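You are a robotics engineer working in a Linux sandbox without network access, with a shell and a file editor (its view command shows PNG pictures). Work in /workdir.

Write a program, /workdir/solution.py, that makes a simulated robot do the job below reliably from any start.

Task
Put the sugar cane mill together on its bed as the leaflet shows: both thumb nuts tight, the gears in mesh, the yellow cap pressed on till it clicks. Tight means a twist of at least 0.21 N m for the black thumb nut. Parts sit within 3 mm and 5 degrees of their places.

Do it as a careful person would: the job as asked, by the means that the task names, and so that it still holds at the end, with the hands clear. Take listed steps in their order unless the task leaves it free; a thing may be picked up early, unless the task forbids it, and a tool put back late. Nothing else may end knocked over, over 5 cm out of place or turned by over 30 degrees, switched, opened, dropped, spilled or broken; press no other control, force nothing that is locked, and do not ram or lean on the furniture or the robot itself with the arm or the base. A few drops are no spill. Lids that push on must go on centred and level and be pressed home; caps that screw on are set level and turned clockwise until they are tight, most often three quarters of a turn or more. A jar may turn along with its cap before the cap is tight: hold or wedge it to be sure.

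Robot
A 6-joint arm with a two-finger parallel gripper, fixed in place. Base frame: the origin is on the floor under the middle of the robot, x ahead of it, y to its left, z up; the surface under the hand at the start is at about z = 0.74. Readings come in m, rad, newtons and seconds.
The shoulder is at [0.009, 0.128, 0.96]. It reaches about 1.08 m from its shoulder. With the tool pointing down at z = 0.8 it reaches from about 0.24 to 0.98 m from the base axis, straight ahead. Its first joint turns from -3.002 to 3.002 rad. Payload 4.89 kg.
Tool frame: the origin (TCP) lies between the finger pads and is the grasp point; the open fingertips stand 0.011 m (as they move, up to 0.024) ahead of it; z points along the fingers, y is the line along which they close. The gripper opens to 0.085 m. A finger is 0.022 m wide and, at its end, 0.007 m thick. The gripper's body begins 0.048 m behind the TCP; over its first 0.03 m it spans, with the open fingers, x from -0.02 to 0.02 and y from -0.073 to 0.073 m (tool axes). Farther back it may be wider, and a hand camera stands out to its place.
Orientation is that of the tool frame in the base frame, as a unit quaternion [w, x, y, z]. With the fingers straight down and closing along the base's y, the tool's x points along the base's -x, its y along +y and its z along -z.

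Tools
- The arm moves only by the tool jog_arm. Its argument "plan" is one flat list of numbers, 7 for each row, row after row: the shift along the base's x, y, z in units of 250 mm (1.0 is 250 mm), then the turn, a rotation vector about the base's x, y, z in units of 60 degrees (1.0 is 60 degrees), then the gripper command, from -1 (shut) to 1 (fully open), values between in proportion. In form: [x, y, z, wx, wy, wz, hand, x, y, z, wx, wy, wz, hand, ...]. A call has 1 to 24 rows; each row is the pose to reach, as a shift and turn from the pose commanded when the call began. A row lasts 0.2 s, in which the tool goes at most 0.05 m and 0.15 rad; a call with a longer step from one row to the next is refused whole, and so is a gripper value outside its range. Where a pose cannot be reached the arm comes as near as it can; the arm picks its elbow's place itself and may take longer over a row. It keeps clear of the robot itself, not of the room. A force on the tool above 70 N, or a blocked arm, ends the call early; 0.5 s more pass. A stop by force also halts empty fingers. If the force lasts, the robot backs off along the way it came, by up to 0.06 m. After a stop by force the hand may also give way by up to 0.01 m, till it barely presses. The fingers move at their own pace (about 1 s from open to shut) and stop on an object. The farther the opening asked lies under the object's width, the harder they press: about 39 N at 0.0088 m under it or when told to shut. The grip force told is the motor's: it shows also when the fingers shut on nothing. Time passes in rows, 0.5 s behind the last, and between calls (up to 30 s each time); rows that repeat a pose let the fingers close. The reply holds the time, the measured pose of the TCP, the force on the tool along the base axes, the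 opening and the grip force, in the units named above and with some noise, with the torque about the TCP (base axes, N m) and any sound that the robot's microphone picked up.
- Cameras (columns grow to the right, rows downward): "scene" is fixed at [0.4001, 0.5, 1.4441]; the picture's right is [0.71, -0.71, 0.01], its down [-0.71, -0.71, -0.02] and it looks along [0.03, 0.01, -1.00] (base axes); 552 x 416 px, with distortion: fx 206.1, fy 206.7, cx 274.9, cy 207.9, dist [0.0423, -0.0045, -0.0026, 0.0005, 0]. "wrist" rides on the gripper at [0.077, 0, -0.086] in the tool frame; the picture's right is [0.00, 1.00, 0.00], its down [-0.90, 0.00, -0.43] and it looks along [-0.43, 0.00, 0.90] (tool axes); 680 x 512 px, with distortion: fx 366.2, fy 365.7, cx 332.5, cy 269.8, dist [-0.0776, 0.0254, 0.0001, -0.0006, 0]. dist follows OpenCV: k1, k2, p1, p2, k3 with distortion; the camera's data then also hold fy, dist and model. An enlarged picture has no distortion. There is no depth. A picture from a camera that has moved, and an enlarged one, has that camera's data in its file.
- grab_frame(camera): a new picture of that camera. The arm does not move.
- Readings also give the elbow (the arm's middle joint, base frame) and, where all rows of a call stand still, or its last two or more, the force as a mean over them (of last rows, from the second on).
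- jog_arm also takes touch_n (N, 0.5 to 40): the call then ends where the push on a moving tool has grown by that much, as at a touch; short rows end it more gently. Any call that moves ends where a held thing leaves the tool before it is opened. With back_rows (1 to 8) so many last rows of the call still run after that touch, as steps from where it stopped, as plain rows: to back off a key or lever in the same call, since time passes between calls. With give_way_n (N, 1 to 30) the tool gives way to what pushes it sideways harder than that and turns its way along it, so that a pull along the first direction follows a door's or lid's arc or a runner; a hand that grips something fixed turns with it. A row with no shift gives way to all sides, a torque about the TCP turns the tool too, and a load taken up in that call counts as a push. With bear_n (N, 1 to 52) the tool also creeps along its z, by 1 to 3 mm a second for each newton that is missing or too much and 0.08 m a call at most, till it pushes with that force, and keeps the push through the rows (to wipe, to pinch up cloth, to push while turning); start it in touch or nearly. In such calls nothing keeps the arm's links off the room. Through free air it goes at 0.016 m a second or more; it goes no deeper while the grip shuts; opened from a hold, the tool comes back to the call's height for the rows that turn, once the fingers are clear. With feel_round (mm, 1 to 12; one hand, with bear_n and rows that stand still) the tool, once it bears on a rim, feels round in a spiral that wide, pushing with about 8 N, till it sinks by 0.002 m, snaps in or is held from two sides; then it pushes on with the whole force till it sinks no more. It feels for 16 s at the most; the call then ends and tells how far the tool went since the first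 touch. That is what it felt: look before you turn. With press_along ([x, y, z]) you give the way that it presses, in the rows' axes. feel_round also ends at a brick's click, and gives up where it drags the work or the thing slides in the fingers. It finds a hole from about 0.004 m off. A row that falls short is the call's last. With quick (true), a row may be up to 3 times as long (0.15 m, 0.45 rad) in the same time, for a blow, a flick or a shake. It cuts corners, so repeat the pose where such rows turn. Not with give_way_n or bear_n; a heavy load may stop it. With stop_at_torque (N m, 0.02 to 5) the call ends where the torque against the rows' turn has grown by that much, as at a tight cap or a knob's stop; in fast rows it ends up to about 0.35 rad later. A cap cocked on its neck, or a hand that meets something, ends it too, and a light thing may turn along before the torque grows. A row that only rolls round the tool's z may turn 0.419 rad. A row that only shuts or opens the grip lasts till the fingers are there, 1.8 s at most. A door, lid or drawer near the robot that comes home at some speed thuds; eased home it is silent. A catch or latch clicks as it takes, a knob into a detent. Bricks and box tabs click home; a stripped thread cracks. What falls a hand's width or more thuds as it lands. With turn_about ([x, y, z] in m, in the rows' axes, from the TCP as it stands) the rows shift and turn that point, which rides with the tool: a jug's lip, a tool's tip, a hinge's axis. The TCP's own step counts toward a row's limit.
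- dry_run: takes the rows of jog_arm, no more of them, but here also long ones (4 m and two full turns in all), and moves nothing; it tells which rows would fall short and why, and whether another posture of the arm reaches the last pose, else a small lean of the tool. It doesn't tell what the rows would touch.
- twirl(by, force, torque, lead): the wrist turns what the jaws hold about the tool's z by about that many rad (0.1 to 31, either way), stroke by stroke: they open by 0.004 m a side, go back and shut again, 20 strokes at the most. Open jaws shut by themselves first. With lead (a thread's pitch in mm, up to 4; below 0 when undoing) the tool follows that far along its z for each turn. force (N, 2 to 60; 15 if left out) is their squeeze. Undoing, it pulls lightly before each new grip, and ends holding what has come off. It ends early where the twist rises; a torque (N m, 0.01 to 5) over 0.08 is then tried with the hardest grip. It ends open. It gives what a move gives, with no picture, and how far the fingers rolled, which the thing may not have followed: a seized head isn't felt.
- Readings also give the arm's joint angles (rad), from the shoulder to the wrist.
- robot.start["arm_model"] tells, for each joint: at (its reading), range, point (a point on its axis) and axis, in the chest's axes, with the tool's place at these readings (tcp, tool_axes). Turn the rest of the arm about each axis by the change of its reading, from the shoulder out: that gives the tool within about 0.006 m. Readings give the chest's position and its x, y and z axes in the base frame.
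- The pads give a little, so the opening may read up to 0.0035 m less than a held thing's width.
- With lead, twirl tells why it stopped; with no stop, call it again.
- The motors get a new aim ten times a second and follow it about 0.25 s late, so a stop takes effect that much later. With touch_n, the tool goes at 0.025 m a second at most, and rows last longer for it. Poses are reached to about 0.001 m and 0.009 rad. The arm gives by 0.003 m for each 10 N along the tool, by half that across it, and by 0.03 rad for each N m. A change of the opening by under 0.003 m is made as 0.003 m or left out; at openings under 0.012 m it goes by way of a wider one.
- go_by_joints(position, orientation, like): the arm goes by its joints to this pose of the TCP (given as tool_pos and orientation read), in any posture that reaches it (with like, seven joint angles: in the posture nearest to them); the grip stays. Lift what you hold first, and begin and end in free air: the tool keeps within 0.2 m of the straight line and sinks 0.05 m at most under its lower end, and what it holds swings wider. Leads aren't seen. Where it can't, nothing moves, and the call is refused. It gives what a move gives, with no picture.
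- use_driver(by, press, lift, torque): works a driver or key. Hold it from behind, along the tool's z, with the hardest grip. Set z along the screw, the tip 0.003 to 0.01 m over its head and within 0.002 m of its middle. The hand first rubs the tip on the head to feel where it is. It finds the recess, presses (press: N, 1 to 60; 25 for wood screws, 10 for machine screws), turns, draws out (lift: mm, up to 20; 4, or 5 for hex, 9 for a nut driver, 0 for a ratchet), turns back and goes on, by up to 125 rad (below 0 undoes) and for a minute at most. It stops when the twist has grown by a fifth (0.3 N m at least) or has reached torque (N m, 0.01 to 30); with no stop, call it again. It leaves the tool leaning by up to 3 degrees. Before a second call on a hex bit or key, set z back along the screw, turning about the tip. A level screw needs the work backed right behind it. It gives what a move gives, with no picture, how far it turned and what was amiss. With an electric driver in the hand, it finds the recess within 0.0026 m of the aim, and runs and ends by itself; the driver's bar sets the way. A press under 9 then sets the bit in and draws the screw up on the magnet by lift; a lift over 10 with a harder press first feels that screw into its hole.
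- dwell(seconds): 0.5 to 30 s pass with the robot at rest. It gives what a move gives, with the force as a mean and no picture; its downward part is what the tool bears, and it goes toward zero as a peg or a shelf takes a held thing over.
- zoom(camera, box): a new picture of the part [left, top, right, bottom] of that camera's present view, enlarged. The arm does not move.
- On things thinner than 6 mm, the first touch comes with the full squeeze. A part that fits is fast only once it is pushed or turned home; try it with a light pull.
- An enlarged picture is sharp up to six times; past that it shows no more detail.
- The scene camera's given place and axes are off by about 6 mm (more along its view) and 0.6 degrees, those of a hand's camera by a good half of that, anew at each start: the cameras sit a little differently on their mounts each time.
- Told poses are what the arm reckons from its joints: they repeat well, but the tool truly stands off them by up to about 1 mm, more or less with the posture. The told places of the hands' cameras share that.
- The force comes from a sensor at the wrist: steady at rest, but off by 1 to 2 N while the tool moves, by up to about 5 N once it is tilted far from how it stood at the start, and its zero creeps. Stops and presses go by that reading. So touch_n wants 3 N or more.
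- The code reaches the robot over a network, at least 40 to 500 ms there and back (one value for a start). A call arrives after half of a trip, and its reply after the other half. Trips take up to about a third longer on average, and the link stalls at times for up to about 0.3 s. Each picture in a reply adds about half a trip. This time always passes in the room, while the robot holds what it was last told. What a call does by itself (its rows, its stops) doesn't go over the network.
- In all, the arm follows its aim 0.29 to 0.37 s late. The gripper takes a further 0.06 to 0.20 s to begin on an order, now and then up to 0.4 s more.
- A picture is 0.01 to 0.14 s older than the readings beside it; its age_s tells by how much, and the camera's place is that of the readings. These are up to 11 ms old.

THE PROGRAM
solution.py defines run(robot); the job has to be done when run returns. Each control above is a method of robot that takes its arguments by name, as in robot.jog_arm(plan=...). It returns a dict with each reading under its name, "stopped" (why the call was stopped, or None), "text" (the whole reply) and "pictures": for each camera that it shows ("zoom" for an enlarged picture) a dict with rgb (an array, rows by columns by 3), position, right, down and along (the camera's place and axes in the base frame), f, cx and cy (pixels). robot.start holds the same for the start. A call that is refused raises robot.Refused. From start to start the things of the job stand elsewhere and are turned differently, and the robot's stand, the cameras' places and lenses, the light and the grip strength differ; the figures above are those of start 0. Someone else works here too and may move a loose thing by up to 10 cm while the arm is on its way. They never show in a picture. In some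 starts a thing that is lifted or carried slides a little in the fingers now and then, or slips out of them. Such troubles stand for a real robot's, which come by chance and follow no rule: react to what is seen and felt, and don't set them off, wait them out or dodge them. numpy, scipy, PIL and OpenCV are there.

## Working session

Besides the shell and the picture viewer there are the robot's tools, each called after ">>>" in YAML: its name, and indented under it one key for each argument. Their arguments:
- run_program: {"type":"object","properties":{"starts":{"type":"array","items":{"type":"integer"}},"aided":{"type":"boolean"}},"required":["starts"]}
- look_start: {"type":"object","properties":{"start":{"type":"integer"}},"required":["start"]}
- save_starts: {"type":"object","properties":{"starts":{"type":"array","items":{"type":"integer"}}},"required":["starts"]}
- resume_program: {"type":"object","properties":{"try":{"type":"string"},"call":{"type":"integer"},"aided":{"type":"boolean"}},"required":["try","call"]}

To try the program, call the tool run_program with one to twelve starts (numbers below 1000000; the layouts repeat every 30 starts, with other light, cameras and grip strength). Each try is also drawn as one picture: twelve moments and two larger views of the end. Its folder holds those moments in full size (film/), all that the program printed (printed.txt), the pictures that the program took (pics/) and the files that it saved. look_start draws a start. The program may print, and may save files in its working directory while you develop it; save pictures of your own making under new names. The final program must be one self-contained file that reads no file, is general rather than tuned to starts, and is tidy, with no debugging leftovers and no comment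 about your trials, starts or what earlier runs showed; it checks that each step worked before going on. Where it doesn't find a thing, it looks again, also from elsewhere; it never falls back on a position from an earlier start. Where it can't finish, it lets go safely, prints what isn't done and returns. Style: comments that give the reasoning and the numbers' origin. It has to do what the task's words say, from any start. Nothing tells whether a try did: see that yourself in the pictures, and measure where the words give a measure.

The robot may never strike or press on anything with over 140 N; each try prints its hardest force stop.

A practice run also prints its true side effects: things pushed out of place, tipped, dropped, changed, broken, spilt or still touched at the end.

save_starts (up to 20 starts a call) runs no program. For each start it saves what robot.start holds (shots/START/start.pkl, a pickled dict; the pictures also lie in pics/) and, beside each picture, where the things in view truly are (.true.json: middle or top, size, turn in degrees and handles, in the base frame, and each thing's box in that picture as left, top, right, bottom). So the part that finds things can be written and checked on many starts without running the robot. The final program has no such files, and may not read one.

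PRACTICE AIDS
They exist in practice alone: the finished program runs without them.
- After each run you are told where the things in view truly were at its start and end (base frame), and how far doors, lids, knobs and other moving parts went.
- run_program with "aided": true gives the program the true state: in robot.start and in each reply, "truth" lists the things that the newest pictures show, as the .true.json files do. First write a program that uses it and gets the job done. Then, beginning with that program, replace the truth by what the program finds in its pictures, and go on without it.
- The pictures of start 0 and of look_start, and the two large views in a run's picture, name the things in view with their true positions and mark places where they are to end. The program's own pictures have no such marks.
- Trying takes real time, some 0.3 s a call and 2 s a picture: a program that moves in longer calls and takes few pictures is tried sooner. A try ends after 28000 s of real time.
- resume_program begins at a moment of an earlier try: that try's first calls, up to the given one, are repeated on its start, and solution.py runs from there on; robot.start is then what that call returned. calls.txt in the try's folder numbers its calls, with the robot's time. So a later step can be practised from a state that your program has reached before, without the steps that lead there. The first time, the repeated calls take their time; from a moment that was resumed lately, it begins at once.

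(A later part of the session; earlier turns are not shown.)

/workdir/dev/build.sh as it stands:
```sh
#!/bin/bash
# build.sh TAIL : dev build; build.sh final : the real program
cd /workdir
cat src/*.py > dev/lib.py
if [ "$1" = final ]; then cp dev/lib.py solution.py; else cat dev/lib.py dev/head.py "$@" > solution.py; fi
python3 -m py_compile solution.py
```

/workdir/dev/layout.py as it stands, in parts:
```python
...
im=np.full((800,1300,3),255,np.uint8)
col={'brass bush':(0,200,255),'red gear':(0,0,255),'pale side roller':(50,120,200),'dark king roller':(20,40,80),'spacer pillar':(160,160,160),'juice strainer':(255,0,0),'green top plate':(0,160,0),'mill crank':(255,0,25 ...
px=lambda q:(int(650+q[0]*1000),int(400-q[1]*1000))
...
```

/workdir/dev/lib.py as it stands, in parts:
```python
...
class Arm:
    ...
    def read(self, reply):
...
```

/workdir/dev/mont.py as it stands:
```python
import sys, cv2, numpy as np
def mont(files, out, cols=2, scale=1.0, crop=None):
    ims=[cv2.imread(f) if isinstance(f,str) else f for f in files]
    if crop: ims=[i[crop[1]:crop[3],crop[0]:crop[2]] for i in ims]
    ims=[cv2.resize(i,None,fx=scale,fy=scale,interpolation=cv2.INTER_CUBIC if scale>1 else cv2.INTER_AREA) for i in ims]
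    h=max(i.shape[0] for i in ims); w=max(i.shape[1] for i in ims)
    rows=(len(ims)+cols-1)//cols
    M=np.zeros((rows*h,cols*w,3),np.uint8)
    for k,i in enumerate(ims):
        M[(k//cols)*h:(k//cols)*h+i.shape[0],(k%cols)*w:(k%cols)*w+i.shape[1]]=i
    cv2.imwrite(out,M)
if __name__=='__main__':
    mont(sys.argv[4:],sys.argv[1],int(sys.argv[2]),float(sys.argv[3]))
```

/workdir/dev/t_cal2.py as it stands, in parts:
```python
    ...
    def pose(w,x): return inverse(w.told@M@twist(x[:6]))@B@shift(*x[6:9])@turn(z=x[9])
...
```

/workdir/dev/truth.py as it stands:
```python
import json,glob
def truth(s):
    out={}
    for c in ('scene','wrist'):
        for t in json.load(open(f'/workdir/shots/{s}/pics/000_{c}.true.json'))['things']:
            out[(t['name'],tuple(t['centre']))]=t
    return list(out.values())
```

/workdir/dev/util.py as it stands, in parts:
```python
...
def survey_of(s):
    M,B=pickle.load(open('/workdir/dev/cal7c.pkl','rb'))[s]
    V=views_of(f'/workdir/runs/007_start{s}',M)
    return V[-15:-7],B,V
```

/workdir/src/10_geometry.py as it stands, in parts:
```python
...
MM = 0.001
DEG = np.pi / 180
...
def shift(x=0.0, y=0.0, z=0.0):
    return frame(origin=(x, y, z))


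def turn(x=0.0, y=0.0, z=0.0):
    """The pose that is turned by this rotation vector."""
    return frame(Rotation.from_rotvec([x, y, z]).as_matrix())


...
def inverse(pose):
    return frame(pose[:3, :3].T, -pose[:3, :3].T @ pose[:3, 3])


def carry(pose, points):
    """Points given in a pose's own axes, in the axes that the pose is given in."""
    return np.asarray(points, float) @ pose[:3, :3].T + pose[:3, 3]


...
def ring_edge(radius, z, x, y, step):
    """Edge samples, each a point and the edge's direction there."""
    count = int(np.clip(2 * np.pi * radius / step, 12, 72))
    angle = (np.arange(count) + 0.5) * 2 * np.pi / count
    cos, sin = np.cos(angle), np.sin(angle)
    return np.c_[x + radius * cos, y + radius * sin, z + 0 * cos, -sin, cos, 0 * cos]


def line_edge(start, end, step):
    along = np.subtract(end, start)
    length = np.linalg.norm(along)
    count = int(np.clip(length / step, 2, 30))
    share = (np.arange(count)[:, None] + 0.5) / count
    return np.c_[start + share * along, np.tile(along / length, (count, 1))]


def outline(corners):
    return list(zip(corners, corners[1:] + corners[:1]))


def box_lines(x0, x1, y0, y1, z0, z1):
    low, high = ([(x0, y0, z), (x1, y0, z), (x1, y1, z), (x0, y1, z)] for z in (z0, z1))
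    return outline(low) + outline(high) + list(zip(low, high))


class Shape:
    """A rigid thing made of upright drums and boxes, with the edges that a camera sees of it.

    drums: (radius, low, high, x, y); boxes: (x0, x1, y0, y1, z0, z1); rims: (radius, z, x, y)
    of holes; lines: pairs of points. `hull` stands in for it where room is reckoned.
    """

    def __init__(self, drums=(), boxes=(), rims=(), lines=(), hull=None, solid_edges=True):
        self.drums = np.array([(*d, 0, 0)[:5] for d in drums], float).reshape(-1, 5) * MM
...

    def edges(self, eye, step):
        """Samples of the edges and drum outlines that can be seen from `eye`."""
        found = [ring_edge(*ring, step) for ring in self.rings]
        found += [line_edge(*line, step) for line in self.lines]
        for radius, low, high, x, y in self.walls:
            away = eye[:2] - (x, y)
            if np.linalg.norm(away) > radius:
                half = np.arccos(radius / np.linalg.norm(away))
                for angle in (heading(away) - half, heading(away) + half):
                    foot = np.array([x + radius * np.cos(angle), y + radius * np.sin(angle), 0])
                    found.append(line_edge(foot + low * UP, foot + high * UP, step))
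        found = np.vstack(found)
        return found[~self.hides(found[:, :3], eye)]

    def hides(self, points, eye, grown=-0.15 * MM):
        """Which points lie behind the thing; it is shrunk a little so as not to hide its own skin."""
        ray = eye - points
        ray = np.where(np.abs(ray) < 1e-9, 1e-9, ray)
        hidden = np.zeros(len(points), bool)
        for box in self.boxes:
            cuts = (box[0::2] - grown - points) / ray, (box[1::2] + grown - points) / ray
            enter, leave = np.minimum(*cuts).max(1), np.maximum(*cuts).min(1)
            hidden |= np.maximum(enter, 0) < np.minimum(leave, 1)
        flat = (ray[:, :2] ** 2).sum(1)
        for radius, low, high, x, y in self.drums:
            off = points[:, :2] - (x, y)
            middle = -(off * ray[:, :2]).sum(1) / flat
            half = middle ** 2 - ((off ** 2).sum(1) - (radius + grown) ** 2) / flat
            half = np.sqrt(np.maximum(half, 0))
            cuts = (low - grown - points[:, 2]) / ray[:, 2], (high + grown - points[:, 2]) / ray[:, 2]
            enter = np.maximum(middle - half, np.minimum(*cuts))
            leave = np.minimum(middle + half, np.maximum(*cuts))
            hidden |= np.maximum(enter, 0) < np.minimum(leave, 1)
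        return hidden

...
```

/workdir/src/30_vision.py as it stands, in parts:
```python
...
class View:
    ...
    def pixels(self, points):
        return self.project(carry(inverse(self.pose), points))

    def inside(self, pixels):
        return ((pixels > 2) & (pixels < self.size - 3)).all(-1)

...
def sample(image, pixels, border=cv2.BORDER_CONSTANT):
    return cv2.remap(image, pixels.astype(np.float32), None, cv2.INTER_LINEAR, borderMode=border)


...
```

View /tmp/m.png

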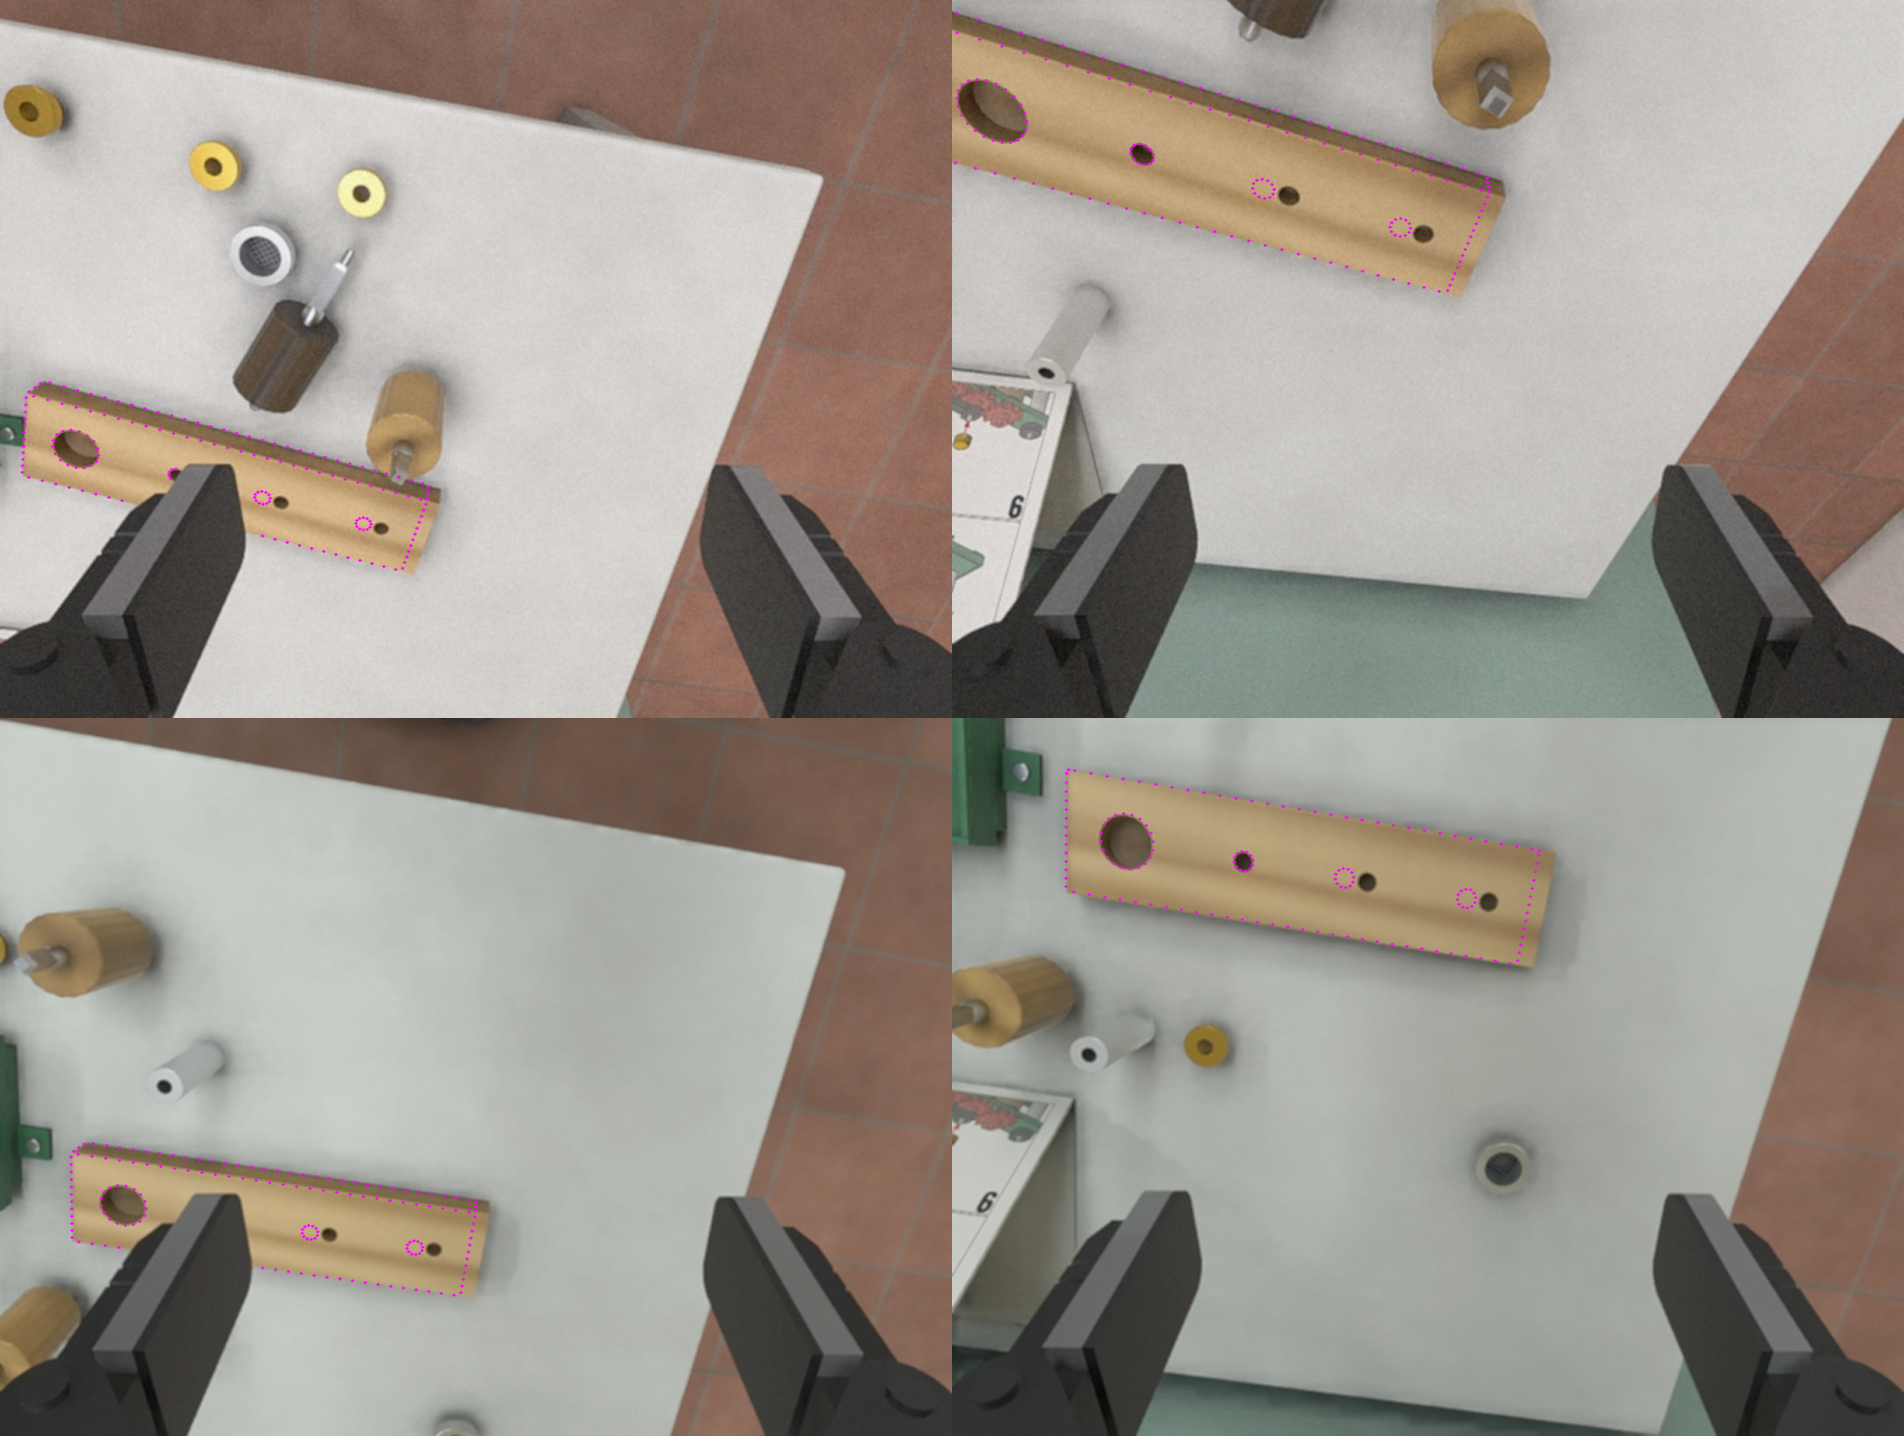

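```bash
cd /workdir
python3 - <<'E'
import re
p='/workdir/src/10_geometry.py'; s=open(p).read()
old=s[s.index('class Shape:'):s.index('    def edges(self, eye, step):')]
new='''def drum_table(drums):
    return np.array([(*drum, 0, 0)[:5] for drum in drums], float).reshape(-1, 5) * MM


class Shape:
    """A rigid thing made of upright drums and boxes, with the edges that a camera sees of it.

    drums: (radius, low, high, x, y); boxes: (x0, x1, y0, y1, z0, z1); rims: (radius, z, x, y)
    of holes; lines: pairs of points. Plain drums and boxes hide things but show no edges.
    `hull` stands in for the shape where room is reckoned.
    """

    def __init__(self, drums=(), boxes=(), rims=(), lines=(), plain_drums=(), plain_boxes=(), hull=None):
        self.walls = drum_table(drums)
        self.drums = drum_table([*drums, *plain_drums])
        self.boxes = np.array([*boxes, *plain_boxes], float).reshape(-1, 6) * MM
        self.rings = [np.array((*rim, 0, 0)[:4]) * MM for rim in rims]
        self.rings += [(r, z, x, y) for r, low, high, x, y in self.walls for z in (low, high)]
        self.lines = np.array([*lines, *(line for box in boxes for line in box_lines(*box))], float) * MM
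        self.hull = hull or self
        self._skin, self._fixed_edges = None, {}

'''
s=s.replace(old,new)
old=s[s.index('        found = [ring_edge(*ring, step) for ring in self.rings]'):s.index('        for radius, low, high, x, y in self.walls:\n            away')]
new='''        grade = round(np.log(step) * 3)
        if grade not in self._fixed_edges:
            self._fixed_edges[grade] = np.vstack([ring_edge(*ring, step) for ring in self.rings]
                                                 + [line_edge(*line, step) for line in self.lines])
        found = [self._fixed_edges[grade]]
'''
s=s.replace(old,new)
s=s.replace("count = int(np.clip(length / step, 2, 30))","count = int(np.clip(length / step, 1, 30))")
old=s[s.index('        hidden = np.zeros(len(points), bool)\n'):s.index('        flat = (ray[:, :2] ** 2).sum(1)')]
new='''        cuts = [(self.boxes[:, None, k::2] + side * grown - points) / ray for k, side in ((0, -1), (1, 1))]
        enter, leave = np.minimum(*cuts).max(2), np.maximum(*cuts).min(2)
        hidden = (np.maximum(enter, 0) < np.minimum(leave, 1)).any(0)
'''
s=s.replace(old,new)
open(p,'w').write(s)
E
cat > src/20_models.py <<'E'
# ---------------------------------------------------------------------------- the mill

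# The bed's axes: the origin is the middle bush hole in the bed's floor, x runs along the row
# of holes (to the right as the leaflet draws it) and y points away from the spout.
TABLE_NOMINAL = 0.74
FLOOR_HEIGHT = 34 * MM
ROLLER_XS = (0, -50, 50)
STUD_XS = (-105, 105)
DRAIN_Y = -52
BED_RIMS = [(9.55, 0, x, 0) for x in ROLLER_XS] + [(15.6, 0, 0, DRAIN_Y)]
BED_WALLS = [(-130, 130, -80, -76, 0, 5), (-130, 130, 41, 45, 0, 5),
             (-130, -126, -80, 45, 0, 5), (126, 130, -80, 45, 0, 5)]
BED_SOLIDS = BED_WALLS + [
    (-130, 130, -80, 45, -20, 0),
    (-128, -98, -70, 37, -34, -20), (98, 128, -70, 37, -34, -20),       # feet
    (-154, -128, -13, 13, -34, -26), (128, 154, -13, 13, -34, -26),     # bolted tabs
    (-5, 5, -101, -80, -20, -7)]                                        # spout
STUDS = [(3.9, 0, 100, x, 0) for x in STUD_XS]
BED_HOLES = Shape(rims=BED_RIMS, plain_drums=STUDS, plain_boxes=BED_WALLS)
BED = Shape(rims=BED_RIMS, plain_drums=STUDS, plain_boxes=BED_SOLIDS,
            lines=outline([(-130, -80, 5), (130, -80, 5), (130, 45, 5), (-130, 45, 5)]))

# The wooden rack has one wide hole and three that take a roller's journal.
RACK_HOLES = (39, -35, -109)
RACK = Shape(boxes=[(-144, 144, -34, 34, 0, 20)], rims=[(15.6, 20, 109, 0)] + [(5.6, 20, x, 0) for x in RACK_HOLES])
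# The leaflet's board: y runs up its face, which leans back from its foot on the table.
LEAFLET_SLOPE = 62 * DEG
LEAFLET = Shape(plain_boxes=[(-210, 210, 0, 330, -4, 0)],
                lines=outline([(-210, 0, 0), (210, 0, 0), (210, 330, 0), (-210, 330, 0)]))


def square(side, z):
    half = side / 2
    return outline([(half, half, z), (-half, half, z), (-half, -half, z), (half, -half, z)])


def teeth(z):
    """The flanks and tips of a gear's twelve teeth, four of which face the flats of its bore."""
    tooth = [(20, -2.7, z), (24.5, -2.5, z), (28, -1.1, z), (28, 1.1, z), (24.5, 2.5, z), (20, 2.7, z)]
    rows = [carry(turn(z=k * 30 * DEG), tooth) for k in range(12)]
    return [pair for row in rows for pair in zip(row, row[1:])]


def roller(square_top, pin=()):
    """A roller from the tip of its journal: body, round neck, square shaft and the king's pin."""
    return Shape(drums=[(22.8, 15, 75), (6, 75, 87), *pin], plain_drums=[(5, 0, 15)],
                 boxes=[(-4.2, 4.2, -4.2, 4.2, 87, square_top)])


def ring_marks(radius, *heights):
    return [(radius * np.cos(a), radius * np.sin(a), z) for z in heights for a in np.arange(8) * np.pi / 4]


class Kind:
    """A sort of part. Its own z is its axis as it is fitted, measured from its underside.

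    marks: points within it that show its colour from any side. period: the turn about z that
    leaves it looking the same (0 if it is round). tilts: how far from upright it may come to rest.
    """

    def __init__(self, name, count, shape, colour, marks, period=0, tilts=(0, 90, 180)):
        self.name, self.count, self.shape, self.colour = name, count, shape, colour
        self.marks, self.period, self.tilts = np.array(marks, float) * MM, period * DEG, np.array(tilts) * DEG
        self.core = self.marks.mean(0)


ROLLER_TILTS = (0, 90, 75, 60, 45, 30)
PLATE = Kind("top plate", 1, Shape(boxes=[(-122, 122, -22, 22, 0, 10)],
                                   rims=[(6.5, 10, x, 0) for x in ROLLER_XS] + [(4.7, 10, x, 0) for x in STUD_XS]),
             "green", [(x, y, 8) for x in (-118, -75, -25, 25, 75, 118) for y in (-17, 17)], 180, (0,))
GEAR = Kind("gear", 3, Shape(drums=[(12, 10, 22)], plain_drums=[(20, 0, 10)],
                             lines=teeth(10) + square(9.2, 22) + square(9.2, 0),
                             hull=Shape(drums=[(28, 0, 10), (12, 10, 22)])),
            "red", ring_marks(18, 8), 90, (0, 180, 90))
SIDE = Kind("side roller", 2, roller(108), "wood", ring_marks(17, 20, 45, 70), 90, ROLLER_TILTS)
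KING = Kind("king roller", 1, roller(121, [(3.7, 121, 132)]), "dark", ring_marks(17, 20, 45, 70), 90, ROLLER_TILTS)
CRANK = Kind("crank", 1, Shape(drums=[(12.5, 0, 12)], boxes=[(10, 119.5, -7.5, 7.5, 3, 11)], lines=square(9.2, 12),
                               plain_drums=[(10, 11, 58, 110, 0)], rims=[(9.5, 55, 110, 0)]),
             "dark", [(x, y, 9) for x in (0, 20, 40, 60, 75, 90) for y in (-5.5, 5.5)], 360, (0,))
BUSH = Kind("bush", 3, Shape(drums=[(9, 0, 12), (14, 12, 20)], rims=[(5.4, 20), (5.4, 0)]),
            "yellow", ring_marks(11, 17))
CAP = Kind("cap", 1, Shape(drums=[(11, 0, 13)], plain_drums=[(7, 13, 15)]), "yellow", ring_marks(7, 9) + [(0, 0, 9)])
NUT = Kind("thumb nut", 2, Shape(drums=[(14.5, 3, 15)], plain_drums=[(11, 0, 3)], rims=[(4.2, 15), (4.2, 0)]),
           "dark", ring_marks(11, 11))
STRAINER = Kind("strainer", 1, Shape(drums=[(15, 0, 12), (19, 12, 21)], rims=[(13, 21)]), "shade", ring_marks(8, 18))
PILLAR = Kind("pillar", 2, Shape(drums=[(11, 0, 70)], rims=[(4.4, 70), (4.4, 0)]), "shade", ring_marks(2, 70),
              tilts=(0, 90))
# Large and plainly coloured things first, so that their holes and shadows are accounted for.
KINDS = [PLATE, GEAR, SIDE, KING, CRANK, BUSH, CAP, NUT, STRAINER, PILLAR]


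# ---------------------------------------------------------------------------- the hand

# Where the hand camera is meant to sit in the tool's axes: right, down, along and place.
CAMERA_TILT = 25.5 * DEG
MOUNT = shift(0.077, 0, -0.086) @ turn(y=-CAMERA_TILT) @ turn(z=np.pi / 2)
FULL_OPENING = 0.085
# Crisp edges of the wide open fingers: their bevels, their pads and their ends.
FINGER_EDGES = np.vstack([line_edge(np.multiply(a, (1, side, 1)) * MM, np.multiply(b, (1, side, 1)) * MM, 0.7 * MM)
                          for side in (1, -1) for a, b in [
                              ((11, 44.37, 4), (11, 44.37, -21)), ((11, 49.54, 4), (11, 49.54, -21)),
                              ((11, 44.6, 7.45), (11, 48.6, 7.45)), ((-11, 42.93, 3), (-11, 42.93, -19)),
                              ((-5, 42.6, 10.15), (5, 42.6, 10.15))]])


def fingertip(opening):
    """How far the tips stand ahead of the TCP: 10.3 mm when open, then on the arc of a 57 mm link."""
    return (np.sqrt(57.2 ** 2 - (opening / MM / 2 - 5.3) ** 2) - 33.0) * MM


def hand_shape(opening, whole=True):
    """The gripper in the tool's axes; if `whole`, with its camera and the wrist."""
    pad, tip = opening / MM / 2, fingertip(opening) / MM
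    finger = [(-11, 11, pad, pad + 7, tip - 38, tip),
              (-8, 8, pad + 7, pad + 13, tip - 38, tip - 6),
              (-19.5, 19.5, pad + 1, pad + 16, tip - 52, tip - 37),
              (-14, 14, pad + 16, pad + 34, tip - 60, tip - 42),
              (-14, 14, pad + 20, max(50, pad + 34), tip - 72, tip - 55),
              (-19.5, 19.5, max(pad - 12, 3), pad + 12, tip - 68, tip - 50)]
    other = [(x0, x1, -y1, -y0, z0, z1) for x0, x1, y0, y1, z0, z1 in finger]
    body = [(-19.5, 19.5, -30, 30, -100, -48), (-19.5, 19.5, -72, 72, -98, tip - 68)]
    fittings = [(-56, -30, -14, 14, -123, -83), (30, 70, -8, 8, -128, -102), (62, 99, -15, 15, -117, -81)]
    wrist = [(39, -190, -99), (60, -300, -190)]
    return Shape(plain_boxes=finger + other + body + fittings * whole, plain_drums=wrist * whole)


E
dev/build.sh final; cd dev; cat > t_col.py <<'E'
from util import *
from truth import truth
NAMES={'brass bush':BUSH,'juice strainer':STRAINER,'pale side roller':SIDE,'dark king roller':KING,'spacer pillar':PILLAR,'green top plate':PLATE,'black thumb nut':NUT,'red gear':GEAR,'mill crank':CRANK,'yellow crank cap':CAP}
import matplotlib; matplotlib.use('Agg'); import matplotlib.pyplot as plt
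D={k.name:[] for k in KINDS}; D['table']=[]
for s in (0,4,7,12,16,19):
    S,B,V=survey_of(s)
    T={(t['name'],tuple(np.round(t['centre'],2))):t for v in V for t in (v.truth or [])}
    g=carry(B,[(x,y,-.034) for x in np.arange(-.55,.55,.01) for y in np.arange(-.22,.18,.01)])
    tab=[sample(v.rgb,v.pixels(g)[None])[0][v.inside(v.pixels(g))] for v in S]
    print(s,[np.median(t,0).astype(int).tolist() for t in tab])
    for v,t0 in zip(S,tab):
        w=np.median(t0,0); D['table']+=list(t0[::9]/w)
        for t in T.values():
            if t['tilt']>5: continue
            k=NAMES[t['name']]; P=shift(*t['centre'][:2],B[2,3]-.034)@turn(z=t['yaw']*DEG)@shift(-.054*(k is CRANK))
            p=carry(P,k.marks); u=v.pixels(p); ok=v.inside(u)
            for sh,wh in v.hand+[(BED,B)]: ok&=~sh.hides(carry(inverse(wh),p),carry(inverse(wh),v.pose[:3,3]),.002)
            D[k.name]+=list(sample(cv2.blur(v.rgb,(3,3)),u[None])[0][ok]/w)
f,a=plt.subplots(1,2,figsize=(19,9))
for n,d in list(D.items())[::-1]:
    d=np.array(d)+.02
    if d.ndim<2: continue
    a[0].scatter(np.log(d[:,0]/d[:,1]),np.log(d[:,2]/d[:,1]),s=5,label=n,c='k' if n=='table' else None); a[1].scatter(d.mean(1),np.log(d[:,2]/d[:,0]),s=5,c='k' if n=='table' else None)
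a[0].legend(markerscale=4); a[0].grid(); a[1].grid(); plt.tight_layout(); plt.savefig('/tmp/m.png')
E
python3 t_col.py
```

```text
Traceback (most recent call last):
  File "/workdir/dev/t_col.py", line 4, in <module>
    import matplotlib; matplotlib.use('Agg'); import matplotlib.pyplot as plt
    ^^^^^^^^^^^^^^^^^
ModuleNotFoundError: No module named 'matplotlib'
```

```bash
cd /workdir/dev; python3 - <<'E'
s=open('t_col.py').read()
s=s.replace("import matplotlib; matplotlib.use('Agg'); import matplotlib.pyplot as plt\n","")
s=s[:s.index("f,a=plt")]+'''
for n,d in D.items():
    d=np.array(d)+.02
    if d.ndim<2: continue
    q=lambda x:np.percentile(x,[2,10,50,90,98])
    print(f'{n:12s}',len(d),'r/g',q(np.log(d[:,0]/d[:,1])),'b/g',q(np.log(d[:,2]/d[:,1])),'lum',q(d.mean(1)))
'''
open('t_col.py','w').write(s)
E
python3 t_col.py
```

```text
0 [[195, 190, 172], [200, 191, 169], [179, 175, 157], [219, 215, 194], [216, 212, 191], [197, 193, 172], [194, 185, 156], [201, 190, 172]]
4 [[200, 194, 190], [167, 156, 148], [180, 176, 169], [189, 186, 180], [200, 196, 191], [180, 175, 168], [169, 158, 148], [182, 176, 172]]
7 [[173, 154, 139], [172, 151, 136], [167, 149, 131], [162, 144, 125], [157, 139, 120], [163, 147, 128], [135, 114, 87], [163, 142, 123]]
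12 [[166, 168, 161], [150, 151, 139], [161, 166, 159], [155, 159, 151], [177, 183, 174], [173, 177, 167], [138, 136, 119], [150, 148, 140]]
16 [[168, 172, 167], [164, 162, 154], [173, 178, 171], [170, 177, 170], [165, 171, 164], [147, 152, 144], [146, 145, 117], [152, 145, 136]]
19 [[176, 172, 151], [163, 155, 135], [183, 178, 153], [185, 181, 156], [194, 189, 164], [157, 152, 128], [161, 154, 128], [166, 157, 138]]
top plate    184 r/g [-0.6  -0.57 -0.53 -0.48 -0.41] b/g [-0.37 -0.36 -0.32 -0.18 -0.11] lum [0.4  0.42 0.47 0.55 0.6 ]
gear         432 r/g [0.51 0.7  0.95 1.05 1.09] b/g [-0.17 -0.14 -0.08  0.    0.04] lum [0.36 0.4  0.48 0.58 0.68]
side roller  469 r/g [0.05 0.14 0.2  0.23 0.24] b/g [-0.5  -0.46 -0.37 -0.2  -0.09] lum [0.41 0.48 0.61 0.73 0.81]
king roller  233 r/g [0.   0.02 0.09 0.15 0.17] b/g [-0.22 -0.17 -0.09 -0.01  0.08] lum [0.25 0.29 0.37 0.46 0.57]
crank        121 r/g [-0.09 -0.07 -0.03 -0.    0.18] b/g [-0.33  0.    0.05  0.08  0.09] lum [0.23 0.31 0.41 0.55 0.7 ]
bush         327 r/g [-0.04  0.12  0.21  0.25  0.27] b/g [-1.2  -1.12 -0.95 -0.58 -0.31] lum [0.48 0.52 0.66 1.06 1.22]
thumb nut    262 r/g [-0.06 -0.04 -0.01  0.01  0.03] b/g [-0.02 -0.    0.04  0.09  0.11] lum [0.27 0.29 0.34 0.44 0.59]
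strainer     98 r/g [-0.1  -0.09 -0.05 -0.01 -0.  ] b/g [-0.03 -0.01  0.05  0.1   0.19] lum [0.27 0.31 0.42 0.57 0.66]
pillar       195 r/g [-0.08 -0.07 -0.03  0.    0.02] b/g [-0.13 -0.08  0.01  0.07  0.13] lum [0.15 0.17 0.29 0.54 0.78]
table        9462 r/g [-0.56 -0.41 -0.01  0.05  0.23] b/g [-0.39 -0.29  0.    0.04  0.12] lum [0.23 0.38 1.02 1.2  1.32]
```

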